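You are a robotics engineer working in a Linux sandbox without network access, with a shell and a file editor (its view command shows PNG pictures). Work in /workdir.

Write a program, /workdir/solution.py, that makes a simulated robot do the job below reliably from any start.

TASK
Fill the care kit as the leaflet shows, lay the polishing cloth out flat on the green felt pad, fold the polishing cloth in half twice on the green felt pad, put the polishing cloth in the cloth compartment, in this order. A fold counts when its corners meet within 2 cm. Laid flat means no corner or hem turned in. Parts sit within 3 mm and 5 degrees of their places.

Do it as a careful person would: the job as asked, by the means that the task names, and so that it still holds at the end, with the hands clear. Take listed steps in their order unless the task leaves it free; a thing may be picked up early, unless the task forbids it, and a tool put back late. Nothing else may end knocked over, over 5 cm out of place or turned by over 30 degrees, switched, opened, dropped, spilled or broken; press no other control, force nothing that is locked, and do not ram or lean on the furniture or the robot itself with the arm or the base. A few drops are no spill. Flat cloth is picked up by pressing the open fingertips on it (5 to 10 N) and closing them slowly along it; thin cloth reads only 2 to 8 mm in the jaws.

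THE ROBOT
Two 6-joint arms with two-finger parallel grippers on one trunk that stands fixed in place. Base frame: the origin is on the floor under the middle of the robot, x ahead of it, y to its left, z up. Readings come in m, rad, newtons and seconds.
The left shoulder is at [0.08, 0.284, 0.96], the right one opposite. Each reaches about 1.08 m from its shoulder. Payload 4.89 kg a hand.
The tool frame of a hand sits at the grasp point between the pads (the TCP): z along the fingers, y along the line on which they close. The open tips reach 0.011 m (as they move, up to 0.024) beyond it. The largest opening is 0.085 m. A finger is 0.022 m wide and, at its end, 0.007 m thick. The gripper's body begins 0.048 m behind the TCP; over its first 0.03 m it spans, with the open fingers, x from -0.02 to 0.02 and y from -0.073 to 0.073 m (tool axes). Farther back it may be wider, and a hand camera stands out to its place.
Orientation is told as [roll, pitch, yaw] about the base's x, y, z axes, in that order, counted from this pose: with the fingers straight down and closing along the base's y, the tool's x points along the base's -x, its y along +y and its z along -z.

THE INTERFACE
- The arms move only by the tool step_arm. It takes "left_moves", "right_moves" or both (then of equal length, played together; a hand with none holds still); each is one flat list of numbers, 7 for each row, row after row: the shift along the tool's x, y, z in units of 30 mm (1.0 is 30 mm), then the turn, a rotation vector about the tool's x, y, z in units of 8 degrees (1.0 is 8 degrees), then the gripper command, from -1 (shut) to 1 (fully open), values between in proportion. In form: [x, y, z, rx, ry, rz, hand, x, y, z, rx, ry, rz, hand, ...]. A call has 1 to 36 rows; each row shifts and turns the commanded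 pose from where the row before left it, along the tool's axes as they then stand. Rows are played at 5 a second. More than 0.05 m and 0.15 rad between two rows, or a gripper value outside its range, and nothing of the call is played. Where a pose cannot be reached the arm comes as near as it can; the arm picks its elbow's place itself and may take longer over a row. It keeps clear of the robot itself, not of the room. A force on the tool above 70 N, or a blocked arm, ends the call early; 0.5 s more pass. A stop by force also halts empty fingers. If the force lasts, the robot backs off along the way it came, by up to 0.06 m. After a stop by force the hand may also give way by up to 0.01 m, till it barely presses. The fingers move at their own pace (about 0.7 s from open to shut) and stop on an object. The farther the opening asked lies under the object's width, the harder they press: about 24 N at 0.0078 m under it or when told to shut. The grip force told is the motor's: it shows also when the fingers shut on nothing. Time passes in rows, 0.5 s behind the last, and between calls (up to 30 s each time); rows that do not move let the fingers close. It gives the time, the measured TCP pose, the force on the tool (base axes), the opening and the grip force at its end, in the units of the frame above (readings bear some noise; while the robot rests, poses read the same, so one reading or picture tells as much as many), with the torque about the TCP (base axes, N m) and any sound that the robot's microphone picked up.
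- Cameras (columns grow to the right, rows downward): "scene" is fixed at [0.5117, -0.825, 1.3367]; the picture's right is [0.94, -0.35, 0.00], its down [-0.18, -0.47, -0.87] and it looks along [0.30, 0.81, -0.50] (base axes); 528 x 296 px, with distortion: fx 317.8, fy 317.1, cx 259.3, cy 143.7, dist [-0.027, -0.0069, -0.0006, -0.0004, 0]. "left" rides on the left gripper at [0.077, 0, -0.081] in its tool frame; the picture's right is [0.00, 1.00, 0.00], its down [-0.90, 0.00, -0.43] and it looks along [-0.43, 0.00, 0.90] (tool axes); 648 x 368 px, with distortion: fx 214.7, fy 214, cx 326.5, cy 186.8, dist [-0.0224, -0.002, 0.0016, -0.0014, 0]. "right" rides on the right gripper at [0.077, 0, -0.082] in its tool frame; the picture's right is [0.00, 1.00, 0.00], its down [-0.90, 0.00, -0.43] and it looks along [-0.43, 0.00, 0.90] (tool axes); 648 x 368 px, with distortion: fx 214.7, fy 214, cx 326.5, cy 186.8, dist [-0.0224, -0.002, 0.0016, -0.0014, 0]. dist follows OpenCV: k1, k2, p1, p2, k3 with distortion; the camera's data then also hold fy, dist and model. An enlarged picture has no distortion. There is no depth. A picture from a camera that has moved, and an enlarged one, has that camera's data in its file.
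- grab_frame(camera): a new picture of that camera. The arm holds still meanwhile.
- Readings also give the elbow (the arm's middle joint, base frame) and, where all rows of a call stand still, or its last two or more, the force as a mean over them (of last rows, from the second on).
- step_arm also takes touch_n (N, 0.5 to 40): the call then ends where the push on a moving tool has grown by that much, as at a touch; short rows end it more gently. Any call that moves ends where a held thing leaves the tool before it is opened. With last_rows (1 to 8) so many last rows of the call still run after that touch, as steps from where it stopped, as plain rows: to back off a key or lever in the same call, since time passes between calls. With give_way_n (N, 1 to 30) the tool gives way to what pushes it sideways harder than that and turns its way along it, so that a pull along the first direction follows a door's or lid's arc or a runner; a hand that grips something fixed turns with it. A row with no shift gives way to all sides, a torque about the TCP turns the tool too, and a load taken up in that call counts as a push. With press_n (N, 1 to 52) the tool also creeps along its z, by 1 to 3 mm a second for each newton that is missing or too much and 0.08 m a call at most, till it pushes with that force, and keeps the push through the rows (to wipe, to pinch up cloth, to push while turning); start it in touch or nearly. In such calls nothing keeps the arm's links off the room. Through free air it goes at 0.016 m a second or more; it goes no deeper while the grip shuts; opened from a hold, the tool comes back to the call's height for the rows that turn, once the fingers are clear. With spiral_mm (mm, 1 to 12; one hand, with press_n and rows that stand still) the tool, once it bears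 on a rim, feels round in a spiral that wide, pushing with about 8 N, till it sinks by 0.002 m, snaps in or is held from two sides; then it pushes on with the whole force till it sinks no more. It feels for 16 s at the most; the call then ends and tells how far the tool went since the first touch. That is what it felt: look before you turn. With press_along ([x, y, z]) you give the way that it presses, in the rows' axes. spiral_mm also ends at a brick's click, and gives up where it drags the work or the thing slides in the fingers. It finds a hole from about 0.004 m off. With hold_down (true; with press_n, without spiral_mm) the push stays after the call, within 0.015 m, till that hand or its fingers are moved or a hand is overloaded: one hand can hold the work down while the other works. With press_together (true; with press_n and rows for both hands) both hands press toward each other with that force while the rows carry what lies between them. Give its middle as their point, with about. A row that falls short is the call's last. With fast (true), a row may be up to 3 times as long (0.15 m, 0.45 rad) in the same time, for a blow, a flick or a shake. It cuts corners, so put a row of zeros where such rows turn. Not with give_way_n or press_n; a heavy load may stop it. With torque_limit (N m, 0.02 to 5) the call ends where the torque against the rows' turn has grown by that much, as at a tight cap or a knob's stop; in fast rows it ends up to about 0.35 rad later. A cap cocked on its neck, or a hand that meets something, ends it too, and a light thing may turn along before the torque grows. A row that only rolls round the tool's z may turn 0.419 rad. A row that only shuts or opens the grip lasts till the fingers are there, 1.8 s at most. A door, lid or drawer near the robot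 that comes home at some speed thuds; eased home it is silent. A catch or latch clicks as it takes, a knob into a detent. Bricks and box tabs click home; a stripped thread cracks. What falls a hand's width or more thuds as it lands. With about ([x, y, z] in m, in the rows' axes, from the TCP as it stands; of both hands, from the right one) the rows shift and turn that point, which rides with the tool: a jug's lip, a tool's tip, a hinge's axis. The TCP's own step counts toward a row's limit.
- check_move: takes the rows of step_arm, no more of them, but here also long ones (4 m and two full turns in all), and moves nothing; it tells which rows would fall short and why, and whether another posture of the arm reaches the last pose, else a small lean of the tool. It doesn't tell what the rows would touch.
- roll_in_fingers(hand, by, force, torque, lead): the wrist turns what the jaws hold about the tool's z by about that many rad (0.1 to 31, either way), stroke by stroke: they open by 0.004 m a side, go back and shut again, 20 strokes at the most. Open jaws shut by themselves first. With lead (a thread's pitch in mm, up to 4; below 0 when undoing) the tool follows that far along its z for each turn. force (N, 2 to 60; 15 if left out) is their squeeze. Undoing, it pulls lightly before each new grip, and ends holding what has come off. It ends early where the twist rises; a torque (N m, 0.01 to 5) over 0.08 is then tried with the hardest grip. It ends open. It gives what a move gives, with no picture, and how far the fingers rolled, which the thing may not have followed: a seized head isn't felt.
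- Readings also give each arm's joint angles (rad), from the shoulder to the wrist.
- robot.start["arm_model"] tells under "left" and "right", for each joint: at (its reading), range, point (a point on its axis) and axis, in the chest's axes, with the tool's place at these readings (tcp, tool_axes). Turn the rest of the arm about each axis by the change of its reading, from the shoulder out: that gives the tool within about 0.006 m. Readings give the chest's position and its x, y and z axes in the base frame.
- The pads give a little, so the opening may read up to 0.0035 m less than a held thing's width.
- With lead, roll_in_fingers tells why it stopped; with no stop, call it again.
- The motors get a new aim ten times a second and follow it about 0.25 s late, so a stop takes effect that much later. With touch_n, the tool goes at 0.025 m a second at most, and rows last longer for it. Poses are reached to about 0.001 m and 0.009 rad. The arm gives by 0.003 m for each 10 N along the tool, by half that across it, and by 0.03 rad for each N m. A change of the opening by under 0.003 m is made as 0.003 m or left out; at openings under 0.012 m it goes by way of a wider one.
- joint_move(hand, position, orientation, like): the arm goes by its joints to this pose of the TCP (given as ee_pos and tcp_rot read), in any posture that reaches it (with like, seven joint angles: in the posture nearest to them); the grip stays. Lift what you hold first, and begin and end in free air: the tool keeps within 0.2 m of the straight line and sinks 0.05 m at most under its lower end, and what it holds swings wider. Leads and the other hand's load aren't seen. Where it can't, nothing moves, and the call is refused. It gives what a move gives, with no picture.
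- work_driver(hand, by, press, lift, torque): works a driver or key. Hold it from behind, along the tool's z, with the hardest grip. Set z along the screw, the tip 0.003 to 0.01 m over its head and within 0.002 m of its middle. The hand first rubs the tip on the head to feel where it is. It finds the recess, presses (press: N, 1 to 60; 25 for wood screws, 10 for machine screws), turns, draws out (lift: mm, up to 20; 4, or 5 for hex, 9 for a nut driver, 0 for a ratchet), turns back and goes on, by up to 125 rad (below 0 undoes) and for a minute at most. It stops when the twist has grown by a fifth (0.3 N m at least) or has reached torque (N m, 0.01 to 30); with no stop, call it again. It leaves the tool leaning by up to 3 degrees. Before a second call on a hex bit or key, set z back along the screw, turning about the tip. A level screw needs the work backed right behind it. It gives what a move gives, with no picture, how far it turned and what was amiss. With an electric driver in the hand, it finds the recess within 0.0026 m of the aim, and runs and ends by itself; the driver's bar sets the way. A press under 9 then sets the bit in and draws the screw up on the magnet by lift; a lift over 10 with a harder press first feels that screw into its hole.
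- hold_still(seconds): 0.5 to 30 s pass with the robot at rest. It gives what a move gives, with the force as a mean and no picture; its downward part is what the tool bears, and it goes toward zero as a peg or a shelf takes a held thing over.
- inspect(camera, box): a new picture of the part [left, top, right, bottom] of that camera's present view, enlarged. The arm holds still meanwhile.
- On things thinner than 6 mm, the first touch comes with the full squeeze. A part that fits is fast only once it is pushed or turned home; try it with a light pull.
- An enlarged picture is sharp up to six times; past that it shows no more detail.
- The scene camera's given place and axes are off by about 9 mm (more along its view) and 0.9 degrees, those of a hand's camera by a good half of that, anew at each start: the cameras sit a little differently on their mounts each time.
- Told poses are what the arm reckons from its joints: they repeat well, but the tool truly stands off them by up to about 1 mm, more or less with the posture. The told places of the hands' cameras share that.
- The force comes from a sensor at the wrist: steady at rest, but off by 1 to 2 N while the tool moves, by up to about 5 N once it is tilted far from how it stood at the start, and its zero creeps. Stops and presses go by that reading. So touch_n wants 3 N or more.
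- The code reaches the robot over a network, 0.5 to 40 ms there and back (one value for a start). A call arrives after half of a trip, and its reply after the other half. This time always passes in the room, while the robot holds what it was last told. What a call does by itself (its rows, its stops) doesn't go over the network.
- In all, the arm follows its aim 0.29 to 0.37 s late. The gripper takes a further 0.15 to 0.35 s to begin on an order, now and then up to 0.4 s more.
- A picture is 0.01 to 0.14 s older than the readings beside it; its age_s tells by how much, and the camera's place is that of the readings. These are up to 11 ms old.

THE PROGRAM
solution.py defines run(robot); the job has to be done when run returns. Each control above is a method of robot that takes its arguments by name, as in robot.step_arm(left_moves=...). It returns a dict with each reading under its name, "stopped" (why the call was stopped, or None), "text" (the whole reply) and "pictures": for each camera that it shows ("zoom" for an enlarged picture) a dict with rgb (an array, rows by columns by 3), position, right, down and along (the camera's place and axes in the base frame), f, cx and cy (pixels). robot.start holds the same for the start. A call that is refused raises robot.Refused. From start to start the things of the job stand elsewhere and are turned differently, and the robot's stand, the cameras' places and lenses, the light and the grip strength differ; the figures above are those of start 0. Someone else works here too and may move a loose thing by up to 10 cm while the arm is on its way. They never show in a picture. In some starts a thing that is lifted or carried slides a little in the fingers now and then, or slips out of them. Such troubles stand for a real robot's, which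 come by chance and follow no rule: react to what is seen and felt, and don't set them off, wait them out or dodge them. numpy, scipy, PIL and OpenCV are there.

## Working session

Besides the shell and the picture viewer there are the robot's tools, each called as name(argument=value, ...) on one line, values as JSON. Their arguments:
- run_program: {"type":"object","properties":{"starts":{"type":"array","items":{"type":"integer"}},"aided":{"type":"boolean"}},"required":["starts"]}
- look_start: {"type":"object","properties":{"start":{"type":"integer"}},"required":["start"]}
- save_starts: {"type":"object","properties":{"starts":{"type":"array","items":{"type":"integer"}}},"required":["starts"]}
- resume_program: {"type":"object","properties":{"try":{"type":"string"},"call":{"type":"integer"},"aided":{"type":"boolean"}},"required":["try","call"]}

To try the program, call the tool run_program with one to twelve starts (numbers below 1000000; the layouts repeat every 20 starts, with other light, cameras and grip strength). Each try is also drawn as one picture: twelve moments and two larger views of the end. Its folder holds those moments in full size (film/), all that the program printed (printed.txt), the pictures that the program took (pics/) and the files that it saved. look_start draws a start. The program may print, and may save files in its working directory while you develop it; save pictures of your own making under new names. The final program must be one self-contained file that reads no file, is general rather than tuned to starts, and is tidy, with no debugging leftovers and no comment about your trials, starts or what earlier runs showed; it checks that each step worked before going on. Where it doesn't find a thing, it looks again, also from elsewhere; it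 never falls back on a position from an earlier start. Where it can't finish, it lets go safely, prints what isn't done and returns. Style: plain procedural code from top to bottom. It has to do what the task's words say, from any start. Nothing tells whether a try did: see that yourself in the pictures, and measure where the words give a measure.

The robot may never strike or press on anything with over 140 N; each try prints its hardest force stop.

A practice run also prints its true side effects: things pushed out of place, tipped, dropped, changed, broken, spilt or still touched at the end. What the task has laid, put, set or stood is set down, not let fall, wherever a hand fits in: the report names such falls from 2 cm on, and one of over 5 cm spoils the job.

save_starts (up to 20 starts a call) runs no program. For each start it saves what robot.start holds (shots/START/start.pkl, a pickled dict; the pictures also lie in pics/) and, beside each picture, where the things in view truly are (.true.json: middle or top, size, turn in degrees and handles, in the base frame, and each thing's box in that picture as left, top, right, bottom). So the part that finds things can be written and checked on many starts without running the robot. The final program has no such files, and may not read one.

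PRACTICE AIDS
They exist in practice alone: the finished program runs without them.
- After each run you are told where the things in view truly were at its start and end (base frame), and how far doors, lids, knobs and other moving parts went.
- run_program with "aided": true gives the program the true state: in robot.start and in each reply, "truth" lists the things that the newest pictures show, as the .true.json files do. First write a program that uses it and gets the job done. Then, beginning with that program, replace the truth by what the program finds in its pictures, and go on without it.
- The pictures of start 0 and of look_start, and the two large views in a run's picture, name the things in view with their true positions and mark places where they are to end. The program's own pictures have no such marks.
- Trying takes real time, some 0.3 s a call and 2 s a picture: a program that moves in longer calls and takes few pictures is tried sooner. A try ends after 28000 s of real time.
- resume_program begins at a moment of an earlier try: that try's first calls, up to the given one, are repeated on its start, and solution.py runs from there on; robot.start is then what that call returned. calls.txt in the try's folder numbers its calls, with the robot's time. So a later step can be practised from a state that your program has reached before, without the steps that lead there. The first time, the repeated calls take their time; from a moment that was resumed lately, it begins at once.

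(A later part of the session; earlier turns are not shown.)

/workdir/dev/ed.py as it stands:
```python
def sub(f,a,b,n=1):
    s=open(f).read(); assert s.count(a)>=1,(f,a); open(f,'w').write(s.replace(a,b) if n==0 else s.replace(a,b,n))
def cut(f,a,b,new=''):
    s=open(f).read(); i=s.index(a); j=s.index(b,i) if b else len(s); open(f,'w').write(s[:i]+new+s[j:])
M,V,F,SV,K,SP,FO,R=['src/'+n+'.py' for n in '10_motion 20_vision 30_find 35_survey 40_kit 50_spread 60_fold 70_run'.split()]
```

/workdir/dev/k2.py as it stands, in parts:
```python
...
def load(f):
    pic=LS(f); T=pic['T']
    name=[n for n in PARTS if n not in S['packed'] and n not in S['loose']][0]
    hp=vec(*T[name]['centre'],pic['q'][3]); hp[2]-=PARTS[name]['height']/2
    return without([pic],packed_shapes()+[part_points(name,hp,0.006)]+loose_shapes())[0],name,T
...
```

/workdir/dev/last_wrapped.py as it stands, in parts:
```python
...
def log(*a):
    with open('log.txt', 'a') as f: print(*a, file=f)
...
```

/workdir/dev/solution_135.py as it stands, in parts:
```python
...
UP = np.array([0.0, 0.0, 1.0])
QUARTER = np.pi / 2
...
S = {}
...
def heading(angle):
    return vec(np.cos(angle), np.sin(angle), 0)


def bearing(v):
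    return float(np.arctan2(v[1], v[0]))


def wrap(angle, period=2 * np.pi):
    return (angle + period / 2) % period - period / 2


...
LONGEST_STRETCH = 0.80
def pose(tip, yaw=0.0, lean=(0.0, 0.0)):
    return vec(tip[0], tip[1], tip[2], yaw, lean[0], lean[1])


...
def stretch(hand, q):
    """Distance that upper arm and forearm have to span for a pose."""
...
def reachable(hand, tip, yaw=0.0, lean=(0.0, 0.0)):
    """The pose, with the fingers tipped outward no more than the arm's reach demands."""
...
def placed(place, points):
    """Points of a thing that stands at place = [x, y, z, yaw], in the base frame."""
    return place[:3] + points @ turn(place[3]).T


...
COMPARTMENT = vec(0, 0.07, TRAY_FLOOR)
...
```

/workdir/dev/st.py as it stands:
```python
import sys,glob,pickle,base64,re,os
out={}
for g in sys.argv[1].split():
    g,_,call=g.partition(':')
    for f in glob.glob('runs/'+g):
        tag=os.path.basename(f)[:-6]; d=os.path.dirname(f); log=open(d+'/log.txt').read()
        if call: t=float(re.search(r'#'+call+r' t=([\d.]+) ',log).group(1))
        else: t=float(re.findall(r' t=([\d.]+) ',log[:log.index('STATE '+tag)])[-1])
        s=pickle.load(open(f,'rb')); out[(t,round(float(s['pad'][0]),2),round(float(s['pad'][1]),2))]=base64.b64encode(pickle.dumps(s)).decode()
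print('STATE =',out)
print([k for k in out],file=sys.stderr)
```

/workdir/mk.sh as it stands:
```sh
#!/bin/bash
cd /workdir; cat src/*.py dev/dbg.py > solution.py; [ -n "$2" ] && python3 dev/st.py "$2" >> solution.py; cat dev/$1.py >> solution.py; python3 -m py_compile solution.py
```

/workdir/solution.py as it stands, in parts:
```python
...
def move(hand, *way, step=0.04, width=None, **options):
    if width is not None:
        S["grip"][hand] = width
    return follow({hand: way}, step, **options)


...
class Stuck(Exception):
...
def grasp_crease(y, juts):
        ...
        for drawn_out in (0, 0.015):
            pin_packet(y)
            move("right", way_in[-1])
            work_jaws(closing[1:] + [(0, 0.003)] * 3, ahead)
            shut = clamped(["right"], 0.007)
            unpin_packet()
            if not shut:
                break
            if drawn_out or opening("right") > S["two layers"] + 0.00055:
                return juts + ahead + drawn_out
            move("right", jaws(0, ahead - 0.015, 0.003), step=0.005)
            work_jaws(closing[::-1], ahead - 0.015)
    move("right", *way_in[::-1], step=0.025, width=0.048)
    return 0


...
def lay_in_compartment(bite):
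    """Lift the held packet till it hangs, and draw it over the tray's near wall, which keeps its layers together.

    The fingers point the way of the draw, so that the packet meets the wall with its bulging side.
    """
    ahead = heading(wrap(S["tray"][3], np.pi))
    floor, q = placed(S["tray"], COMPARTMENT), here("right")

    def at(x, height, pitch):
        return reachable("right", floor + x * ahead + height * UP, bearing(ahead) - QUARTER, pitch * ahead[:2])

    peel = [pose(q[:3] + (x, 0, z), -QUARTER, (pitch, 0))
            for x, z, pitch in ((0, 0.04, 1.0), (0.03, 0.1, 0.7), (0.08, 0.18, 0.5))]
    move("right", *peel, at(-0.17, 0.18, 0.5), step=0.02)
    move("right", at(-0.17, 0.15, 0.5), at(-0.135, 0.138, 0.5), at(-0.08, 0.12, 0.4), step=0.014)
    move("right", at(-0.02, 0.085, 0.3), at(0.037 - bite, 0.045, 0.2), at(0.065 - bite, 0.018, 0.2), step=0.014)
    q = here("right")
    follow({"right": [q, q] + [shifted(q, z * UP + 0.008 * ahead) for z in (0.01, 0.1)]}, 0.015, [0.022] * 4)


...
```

```bash
cd /workdir && cat > dev/st2.py <<'E'
import sys,glob,re,numpy as np
rows=[]
for g in sys.argv[1:]:
  for d in sorted(glob.glob(f'runs/{g}_start*')):
    try: L=open(d+'/log.txt').read().split('\n')
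    except Exception: continue
    def last(t,k=-1):
        x=[l for l in L if l.startswith('   = '+t)]; return x[k] if x else None
    v=lambda l:[int(x) for x in re.findall(r'-?\d+',l[l.find('[['):])] if l and '[[' in l else None
    e,p,sl,un=v(last('end')),v(last('packet')),v(last('slid')),v(last('unpin'))
    if not (e and p and sl) or e[-1]>40: continue
    rows.append((p,sl,e))
    print(d[5:],p,sl[-1],un,e[-1])
R=np.array(rows)
def gap(r,df=0,dy=0,dx=0):
    far,near,flap=r[0:2]+(dx,dy),r[3:5]+(dx,dy),r[6:8]+(df,0)
    c=np.array([far/2,-far/2,flap+near/2,flap-near/2]); return np.linalg.norm(c[:,None]-c,axis=2).max()
for k,n in enumerate(('packet','slid','end')):
    print(n,R[:,k].mean(0).round(1),R[:,k].std(0).round(1))
for df in (0,2,3,4,5,6):
  for dx in (0,-2):
    print(df,dx,[ (round(np.mean(g),1),round(np.max(g),1)) for g in ([gap(r,df*s,0,dx*s) for r in R[:,k]] for k,s in ((0,1),(1,1),(2,-1)))])
E
python3 dev/st2.py 134 136 137
```

```text
134_start443 [0, 4, 0, 2, 1, -2, -3, 0, 3, 6] 8 [0, 5, 0, 5, -4, -1, -2, 2, 2, 8] 12
134_start444 [1, 2, 1, 0, 3, -1, -2, -2, 2, 5] 8 [0, 3, 1, 5, -2, -1, -4, 2, 2, 8] 12
134_start445 [-3, 4, 0, 5, 1, 0, -6, 0, 3, 10] 9 [-2, 4, 0, 3, 0, 0, -6, 0, 3, 9] 11
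134_start446 [-1, 4, 1, 3, 2, -1, -2, 2, 3, 6] 9 [0, 5, 1, 5, -1, 0, -2, 5, 2, 10] 12
134_start447 [3, 3, 1, 0, 3, -1, -2, -2, 2, 6] 5 [3, 4, 1, 4, -1, -1, -2, 0, 2, 6] 14
134_start448 [2, 1, 1, 1, 1, -1, -6, -1, 2, 8] 8 [1, 1, 1, 3, -4, 0, -4, 2, 2, 7] 12
134_start449 [-1, 5, 0, 3, 0, -1, -2, 2, 4, 8] 9 [-1, 6, 0, 4, -1, 0, -2, 4, 3, 9] 17
134_start450 [1, 4, 0, 1, 1, 0, -6, 0, 4, 8] 9 [1, 5, 0, 3, 0, -1, -4, 2, 4, 8] 11
134_start451 [1, 5, 1, -1, 4, 0, -5, 0, 2, 7] 7 [2, 5, 1, 2, 1, -1, -4, 2, 2, 6] 13
134_start452 [1, 4, 1, 1, 0, -1, -3, 3, 2, 7] 12 [1, 4, 1, 5, -4, -1, -4, 5, 2, 11] 17
134_start453 [-1, 3, 1, 2, -1, 0, 0, 2, 4, 6] 7 [-1, 3, 1, 3, -3, 0, -1, 2, 4, 7] 10
134_start454 [-1, 4, 0, 6, 4, 0, -2, -2, 3, 8] 7 [0, 4, 0, 6, 0, -1, -3, 0, 2, 7] 12
136_start467 [-2, 5, 0, 2, -2, -1, -3, -2, 2, 6] 7 None 16
136_start468 [-1, 2, 0, 1, 0, -1, 5, -1, 2, 7] 9 None 13
136_start469 [-2, 6, 1, 1, -2, -1, -4, 3, 2, 9] 11 None 18
136_start470 [-2, 6, 0, 5, -3, 0, -4, 4, 3, 12] 10 None 14
136_start471 [-1, 4, 0, 0, 2, -1, 0, 1, 2, 5] 7 None 17
136_start472 [0, 5, 0, 3, 2, -1, 2, 0, 2, 5] 7 None 17
136_start473 [-2, 4, 1, 4, 1, -2, 1, 0, 2, 5] 7 None 11
136_start474 [-2, 8, 0, 4, -3, -1, -7, 4, 2, 14] 14 None 14
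136_start475 [0, 3, 0, 1, 6, -1, 4, -4, 2, 10] 7 None 13
136_start476 [-2, 5, 0, 2, 1, -1, 0, -1, 4, 6] 8 None 14
136_start477 [0, 3, 0, 1, 2, -1, 0, 2, 2, 4] 6 None 13
136_start478 [-2, 4, 1, 5, 6, -2, 2, 0, 2, 8] 8 None 14
137_start479 [0, 2, 1, 1, 0, -1, 0, -4, 2, 5] 5 [0, 1, 1, 4, -4, -1, -2, -2, 2, 6] 19
137_start480 [-1, 4, 0, 1, 2, -1, 2, -4, 2, 8] 6 [-1, 4, 0, 7, -2, 0, 0, -2, 2, 7] 20
137_start481 [-3, 9, 0, 7, 3, -2, 7, -2, 1, 13] 15 [-2, 8, 0, 10, -2, -1, 1, -3, 2, 11] 15
137_start482 [-2, 2, 1, 1, 1, -1, -2, 2, 2, 5] 10 [-2, 2, 1, 7, -3, -1, -4, 4, 2, 10] 19
137_start483 [-1, 5, 0, 2, -1, -4, -4, 0, 4, 8] 9 [-1, 6, 0, 5, -4, -2, -3, 1, 2, 9] 18
137_start484 [-1, 3, 0, 2, 1, -1, 0, 1, 2, 4] 7 [-2, 2, 0, 5, -3, -1, 0, 2, 2, 7] 14
137_start485 [-2, 4, 0, 2, 2, 0, -6, 0, 4, 9] 11 [-1, 4, 0, 3, 0, -1, -6, 3, 4, 11] 12
137_start486 [-1, 3, 1, 3, -1, -1, 6, 3, 2, 8] 10 [-1, 4, 1, 7, -4, 0, -1, 4, 2, 10] 18
137_start488 [1, 1, 1, 3, -2, -2, 3, 2, 2, 5] 8 [0, 1, 1, 7, -4, -1, 0, 2, 2, 8] 14
137_start489 [-2, 8, 0, 7, -4, -2, 0, 3, 2, 10] 13 [-3, 8, 0, 8, -6, -2, 0, 4, 2, 13] 15
137_start490 [0, 4, 1, 2, -1, 0, 0, 0, 2, 4] 7 [0, 3, 1, 6, -4, 0, -1, 0, 2, 7] 21
packet [-0.7  4.1  0.4  2.4  0.8 -1.  -1.1  0.3  2.5  7.3] [1.4 1.8 0.5 1.9 2.3 0.8 3.5 2.2 0.8 2.5]
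slid [-0.5  4.1  0.4  5.6 -2.3 -0.8 -2.3  1.7  2.3  8.6] [1.2 1.7 0.5 2.4 1.7 0.6 1.6 2.  0.7 2.3]
end [-2.5  4.  -4.1 -9.  -5.2  0.1  6.8  2.1 -2.7 14.6] [1.5 2.2 2.6 2.  2.3 0.2 1.8 3.3 1.4 2.8]
0 0 [(np.float64(6.8), np.float64(13.8)), (np.float64(8.2), np.float64(15.0)), (np.float64(14.0), np.float64(20.5))]
0 -2 [(np.float64(7.0), np.float64(13.8)), (np.float64(7.8), np.float64(13.6)), (np.float64(13.1), np.float64(19.5))]
2 0 [(np.float64(6.6), np.float64(14.9)), (np.float64(7.5), np.float64(15.0)), (np.float64(12.5), np.float64(18.9))]
2 -2 [(np.float64(6.9), np.float64(14.9)), (np.float64(7.0), np.float64(13.0)), (np.float64(11.7), np.float64(18.0))]
3 0 [(np.float64(6.8), np.float64(15.8)), (np.float64(7.4), np.float64(15.0)), (np.float64(11.9), np.float64(18.1))]
3 -2 [(np.float64(7.0), np.float64(15.8)), (np.float64(6.9), np.float64(13.2)), (np.float64(11.1), np.float64(17.3))]
4 0 [(np.float64(7.1), np.float64(16.8)), (np.float64(7.5), np.float64(15.0)), (np.float64(11.6), np.float64(17.4))]
4 -2 [(np.float64(7.3), np.float64(16.8)), (np.float64(7.1), np.float64(14.1)), (np.float64(10.7), np.float64(16.7))]
5 0 [(np.float64(7.6), np.float64(17.7)), (np.float64(7.8), np.float64(15.0)), (np.float64(11.3), np.float64(16.6))]
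5 -2 [(np.float64(7.8), np.float64(17.7)), (np.float64(7.5), np.float64(15.0)), (np.float64(10.4), np.float64(16.0))]
6 0 [(np.float64(8.2), np.float64(18.7)), (np.float64(8.4), np.float64(15.9)), (np.float64(11.1), np.float64(15.9))]
6 -2 [(np.float64(8.4), np.float64(18.7)), (np.float64(8.0), np.float64(15.9)), (np.float64(10.1), np.float64(15.4))]
```

```bash
cd /workdir; cat dev/r_c.py | head -20; sed -n 1,160p src/10_motion.py | grep -n "def reachable" -A16
```

```text
fill_kit = lambda: keep('kit')
def _held(name, grasp):
    t = seen(name)
    if t:
        e = (vec(*t['centre']) - held_place(name, grasp)[:3] - height_of(name) / 2 * UP) * 1000
        log('   held', name, r3(e, 1), t.get('yaw'))
        if np.abs(e).max() > 3: log('   ! held', name, r3(e, 1))
_seat = seat_part
def seat_part(name, grasp, probes):
    _held(name, grasp); D['probes'] = 0; ok = _seat(name, grasp, probes)
    D.setdefault('pr', []).append(D['probes'])
    if not ok: log('   ! seat failed', name)
    return ok
hook('lower_onto', lambda o, *a: D.update(probes=D.get('probes', 0) + 1))
hook('sight_tray', lambda o, *a: S['packed'] and log('   ! sight_tray', r3(o)))
def _kit(o):
    keep('kit'); T = D['truth']; tr = T['care kit tray']; place = vec(*tr['centre'][:2], 0.74, np.radians(tr['yaw'] + 90))
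    e = {n: np.linalg.norm(vec(*T[n]['centre']) - placed(place, vec(*POCKETS[n], TRAY_FLOOR + height_of(n) / 2))) for n in PARTS}
    log('   = kit', round(S['now']['t']), 'probes', ''.join(map(str, D.get('pr', []))), 'worst', round(max(e.values()) * 1000))

80:def reachable(hand, tip, yaw=0.0, lean=(0.0, 0.0)):
81-    """The pose, with the fingers tipped outward no more than the arm's reach demands."""
82-    outward = unit((tip - S["base"][hand])[:2])
83-    for extra in np.arange(0, 1.0, 0.02):
84-        q = pose(tip, yaw, np.add(lean, extra * outward))
85-        if stretch(hand, q) < LONGEST_STRETCH:
86-            break
87-    return q
88-
89-
90-def rows_between(a, b, count, width):
91-    rows = []
92-    points = [a + (b - a) * k / count for k in range(count + 1)]
93-    for p, q in zip(points, points[1:]):
94-        was, will = tool_axes(p), tool_axes(q)
95-        shift = was.T @ (q[:3] - TIP * will[:, 2] - p[:3] + TIP * was[:, 2])
96-        spin = Rotation.from_matrix(was.T @ will).as_rotvec()
```

```bash
cd /workdir && cat > dev/t40.py <<'E'
import pickle,glob,re,numpy as np
exec(open('dev/solution_135.py').read())
for d in sorted(glob.glob('runs/13[467]_start*')):
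    try: st=pickle.load(open(d+'/packet.state','rb'))
    except Exception as e: continue
    S.clear(); S.update(st)
    ahead=heading(wrap(S['tray'][3],np.pi)); floor=placed(S['tray'],COMPARTMENT)
    L=[l for l in open(d+'/log.txt') if l.startswith('   = end')]
    out=[]
    for x,h in ((-0.02,0.085),(0.058,0.018)):
        tip=floor+x*ahead+h*UP
        ps=[p for p in np.arange(-0.8,0.9,0.05) if stretch('right',pose(tip,bearing(ahead)-QUARTER,p*ahead[:2]))<LONGEST_STRETCH]
        out.append(round(min(ps),2) if ps else None)
    q=reachable('right',tip,bearing(ahead)-QUARTER,0.2*ahead[:2])
    print(d[5:],np.round(floor,3),round(np.degrees(bearing(ahead))),out,np.round(q[4:],2),L and L[-1][13:70].strip())
E
python3 dev/t40.py
```

```text
134_start443 [ 0.863 -0.151  0.745] 0 [np.float64(-0.25), np.float64(0.0)] [ 0.2 -0. ] [[-3, 4, -4], [-8, -5, 0], [6, 2, -3], 'max', 12]
134_start444 [ 0.862 -0.2    0.745] 0 [np.float64(-0.3), np.float64(-0.05)] [ 0.2 -0. ] [[-2, 3, -4], [-7, -5, 0], [6, 2, -2], 'max', 12]
134_start445 [ 0.863 -0.201  0.745] 0 [np.float64(-0.3), np.float64(-0.05)] [ 0.2 -0. ] [[-3, 0, -3], [-6, -1, 0], [6, -6, -2], 'max', 11]
134_start446 [ 0.863 -0.15   0.745] 0 [np.float64(-0.25), np.float64(0.0)] [ 0.2 -0. ] [[-2, 4, -3], [-8, -4, 0], [7, 2, -2], 'max', 12]
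134_start447 [ 0.862 -0.151  0.745] 0 [np.float64(-0.25), np.float64(0.0)] [ 0.2 -0. ] [[-4, 5, -4], [-11, -7, 0], [6, 1, -2], 'max', 14]
134_start448 [ 0.914 -0.151  0.745] -1 [np.float64(-0.05), np.float64(0.2)] [ 0.2 -0. ] [[-3, 3, -4], [-8, -7, 0], [6, -1, -3], 'max', 12]
134_start449 [ 0.862 -0.25   0.746] 0 [np.float64(-0.35), np.float64(-0.1)] [ 0.2 -0. ] [[2, 7, -3], [-9, -9, 0], [8, 2, -2], 'max', 17]
134_start450 [ 0.863 -0.2    0.745] 0 [np.float64(-0.3), np.float64(-0.05)] [ 0.2 -0. ] [[-2, 7, -1], [-7, -4, 0], [6, 0, -2], 'max', 11]
134_start451 [ 0.861 -0.1    0.746] 0 [np.float64(-0.2), np.float64(0.05)] [0.2 0. ] [[-5, 3, -9], [-10, -7, 1], [4, -3, -6], 'max', 13]
134_start452 [ 0.862 -0.2    0.745] 0 [np.float64(-0.3), np.float64(-0.05)] [ 0.2 -0. ] [[1, 12, -4], [-8, -8, 0], [6, 2, -2], 'max', 17]
134_start453 [ 0.863 -0.201  0.746] 0 [np.float64(-0.3), np.float64(-0.05)] [ 0.2 -0. ] [[-3, 2, -4], [-6, -1, 0], [6, 0, -3], 'max', 10]
134_start454 [ 0.861 -0.2    0.745] 0 [np.float64(-0.3), np.float64(-0.05)] [ 0.2 -0. ] [[-3, 4, -3], [-8, -3, 0], [6, 4, -2], 'max', 12]
136_start467 [ 0.863 -0.147  0.745] 0 [np.float64(-0.25), np.float64(0.0)] [ 0.2 -0. ] [[-3, 4, -9], [-9, -7, 0], [7, 2, -6], 'max', 16]
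136_start468 [ 0.912 -0.148  0.745] 0 [np.float64(-0.05), np.float64(0.2)] [ 0.2 -0. ] [[-4, 3, -3], [-9, -6, 0], [6, 2, -2], 'max', 13]
136_start469 [ 0.863 -0.246  0.745] 0 [np.float64(-0.3), np.float64(-0.1)] [ 0.2 -0. ] [[-1, 6, -7], [-11, -4, 0], [8, 6, -4], 'max', 18]
136_start470 [ 0.861 -0.199  0.745] 0 [np.float64(-0.3), np.float64(-0.05)] [0.2 0. ] [[-3, 5, -5], [-8, -6, 0], [6, 4, -2], 'max', 14]
136_start471 [ 0.862 -0.1    0.746] 0 [np.float64(-0.15), np.float64(0.05)] [ 0.2 -0. ] [[-1, 3, -2], [-9, -6, 0], [10, 4, -1], 'max', 17]
136_start472 [ 0.863 -0.199  0.745] 0 [np.float64(-0.3), np.float64(-0.05)] [ 0.2 -0. ] [[-4, 2, -1], [-15, -2, 0], [6, -6, -2], 'max', 17]
136_start473 [ 0.863 -0.196  0.745] -1 [np.float64(-0.3), np.float64(-0.05)] [ 0.2 -0. ] [[-4, 2, -2], [-8, -2, 0], [5, 1, -2], 'max', 11]
136_start474 [ 0.862 -0.199  0.745] 0 [np.float64(-0.3), np.float64(-0.05)] [ 0.2 -0. ] [[-3, 5, -2], [-8, -4, 0], [8, 4, -2], 'max', 14]
136_start475 [ 0.863 -0.198  0.745] 0 [np.float64(-0.3), np.float64(-0.05)] [ 0.2 -0. ] [[-2, 4, -5], [-10, -4, 0], [7, 1, -2], 'max', 13]
136_start476 [ 0.863 -0.198  0.745] 0 [np.float64(-0.3), np.float64(-0.05)] [ 0.2 -0. ] [[-1, 5, -3], [-9, -5, 0], [7, 2, -4], 'max', 14]
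136_start477 [ 0.862 -0.197  0.746] 0 [np.float64(-0.3), np.float64(-0.05)] [ 0.2 -0. ] [[-3, 2, -3], [-7, -3, 0], [7, 4, -2], 'max', 13]
136_start478 [ 0.862 -0.198  0.745] -1 [np.float64(-0.3), np.float64(-0.05)] [ 0.2 -0. ] [[-1, 4, -3], [-8, -1, 1], [8, 4, -2], 'max', 14]
137_start479 [ 0.913 -0.15   0.746] 0 [np.float64(-0.05), np.float64(0.2)] [ 0.2 -0. ] [[-3, 4, -7], [-11, -9, 0], [10, 4, -4], 'max', 19]
137_start480 [ 0.911 -0.101  0.745] 0 [np.float64(0.0), np.float64(0.25)] [0.24 0.01] [[-3, 4, -2], [-9, -5, 0], [12, 8, -3], 'max', 20]
137_start481 [ 0.912 -0.101  0.746] 0 [np.float64(0.0), np.float64(0.25)] [0.24 0.01] [[-1, 7, -3], [-14, -5, 0], [2, -4, -2], 'max', 15]
137_start482 [ 0.911 -0.149  0.746] 0 [np.float64(-0.05), np.float64(0.2)] [0.2 0. ] [[0, 5, -2], [-12, -9, 0], [8, 6, -1], 'max', 19]
137_start483 [ 0.862 -0.15   0.745] 0 [np.float64(-0.25), np.float64(0.0)] [ 0.2 -0. ] [[-4, 5, -11], [-9, -7, 0], [6, 4, -6], 'max', 18]
137_start484 [ 0.862 -0.201  0.745] 0 [np.float64(-0.3), np.float64(-0.05)] [0.2 0. ] [[-2, 3, -4], [-8, -5, 0], [7, 5, -2], 'max', 14]
137_start485 [ 0.863 -0.2    0.745] 0 [np.float64(-0.3), np.float64(-0.05)] [ 0.2 -0. ] [[-3, 2, -5], [-7, -4, 0], [7, 0, -4], 'max', 12]
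137_start486 [ 0.863 -0.151  0.745] 0 [np.float64(-0.25), np.float64(0.0)] [ 0.2 -0. ] [[-3, 5, -12], [-8, -4, 0], [6, 6, -6], 'max', 18]
137_start487 [ 0.863 -0.151  0.745] 0 [np.float64(-0.25), np.float64(0.0)] [ 0.2 -0. ] e [[9, 8, -1], [-45, -6, 0], [34, -6, 0], 'max', 61]
137_start488 [ 0.912 -0.151  0.745] 0 [np.float64(-0.05), np.float64(0.2)] [ 0.2 -0. ] [[-5, 1, -4], [-10, -9, 0], [6, 2, -2], 'max', 14]
137_start489 [ 0.862 -0.25   0.745] 0 [np.float64(-0.3), np.float64(-0.1)] [0.2 0. ] [[-4, 3, -2], [-11, -7, 0], [6, 2, -1], 'max', 15]
137_start490 [ 0.862 -0.201  0.746] 0 [np.float64(-0.3), np.float64(-0.05)] [ 0.2 -0. ] [[-4, 1, -1], [-10, -8, 0], [10, 8, -2], 'max', 21]
```

```bash
cd /workdir && python3 - <<'E'
exec(open('dev/ed.py').read())
sub(FO,'''    move("right", *peel, at(-0.17, 0.18, 0.5), step=0.02)
    move("right", at(-0.17, 0.15, 0.5), at(-0.135, 0.138, 0.5), at(-0.08, 0.12, 0.4), step=0.014)
    move("right", at(-0.02, 0.085, 0.3), at(0.037 - bite, 0.045, 0.2), at(0.065 - bite, 0.018, 0.2), step=0.014)
''','''    over_wall = ((-0.17, 0.157 - bite, 0.5), (-0.135, 0.145 - bite, 0.5), (-0.08, 0.127 - bite, 0.4))
    way_down = ((-0.02, 0.089 - bite / 2, 0.3), (0.037 - bite, 0.045, 0.2), (0.065 - bite, 0.018, 0.2))
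    move("right", *peel, at(-0.17, 0.18, 0.5), step=0.02)
    for stations in (over_wall, way_down):
        move("right", *(at(*station) for station in stations), step=0.014)
''')
E
./mk.sh r_c && sed -i 's/if drawn_out or opening("right") > S\["two layers"\] + 0.00055:/if drawn_out:/' solution.py && grep -n "if drawn_out" solution.py && python3 -m py_compile solution.py
```

```text
1992:            if drawn_out:
```

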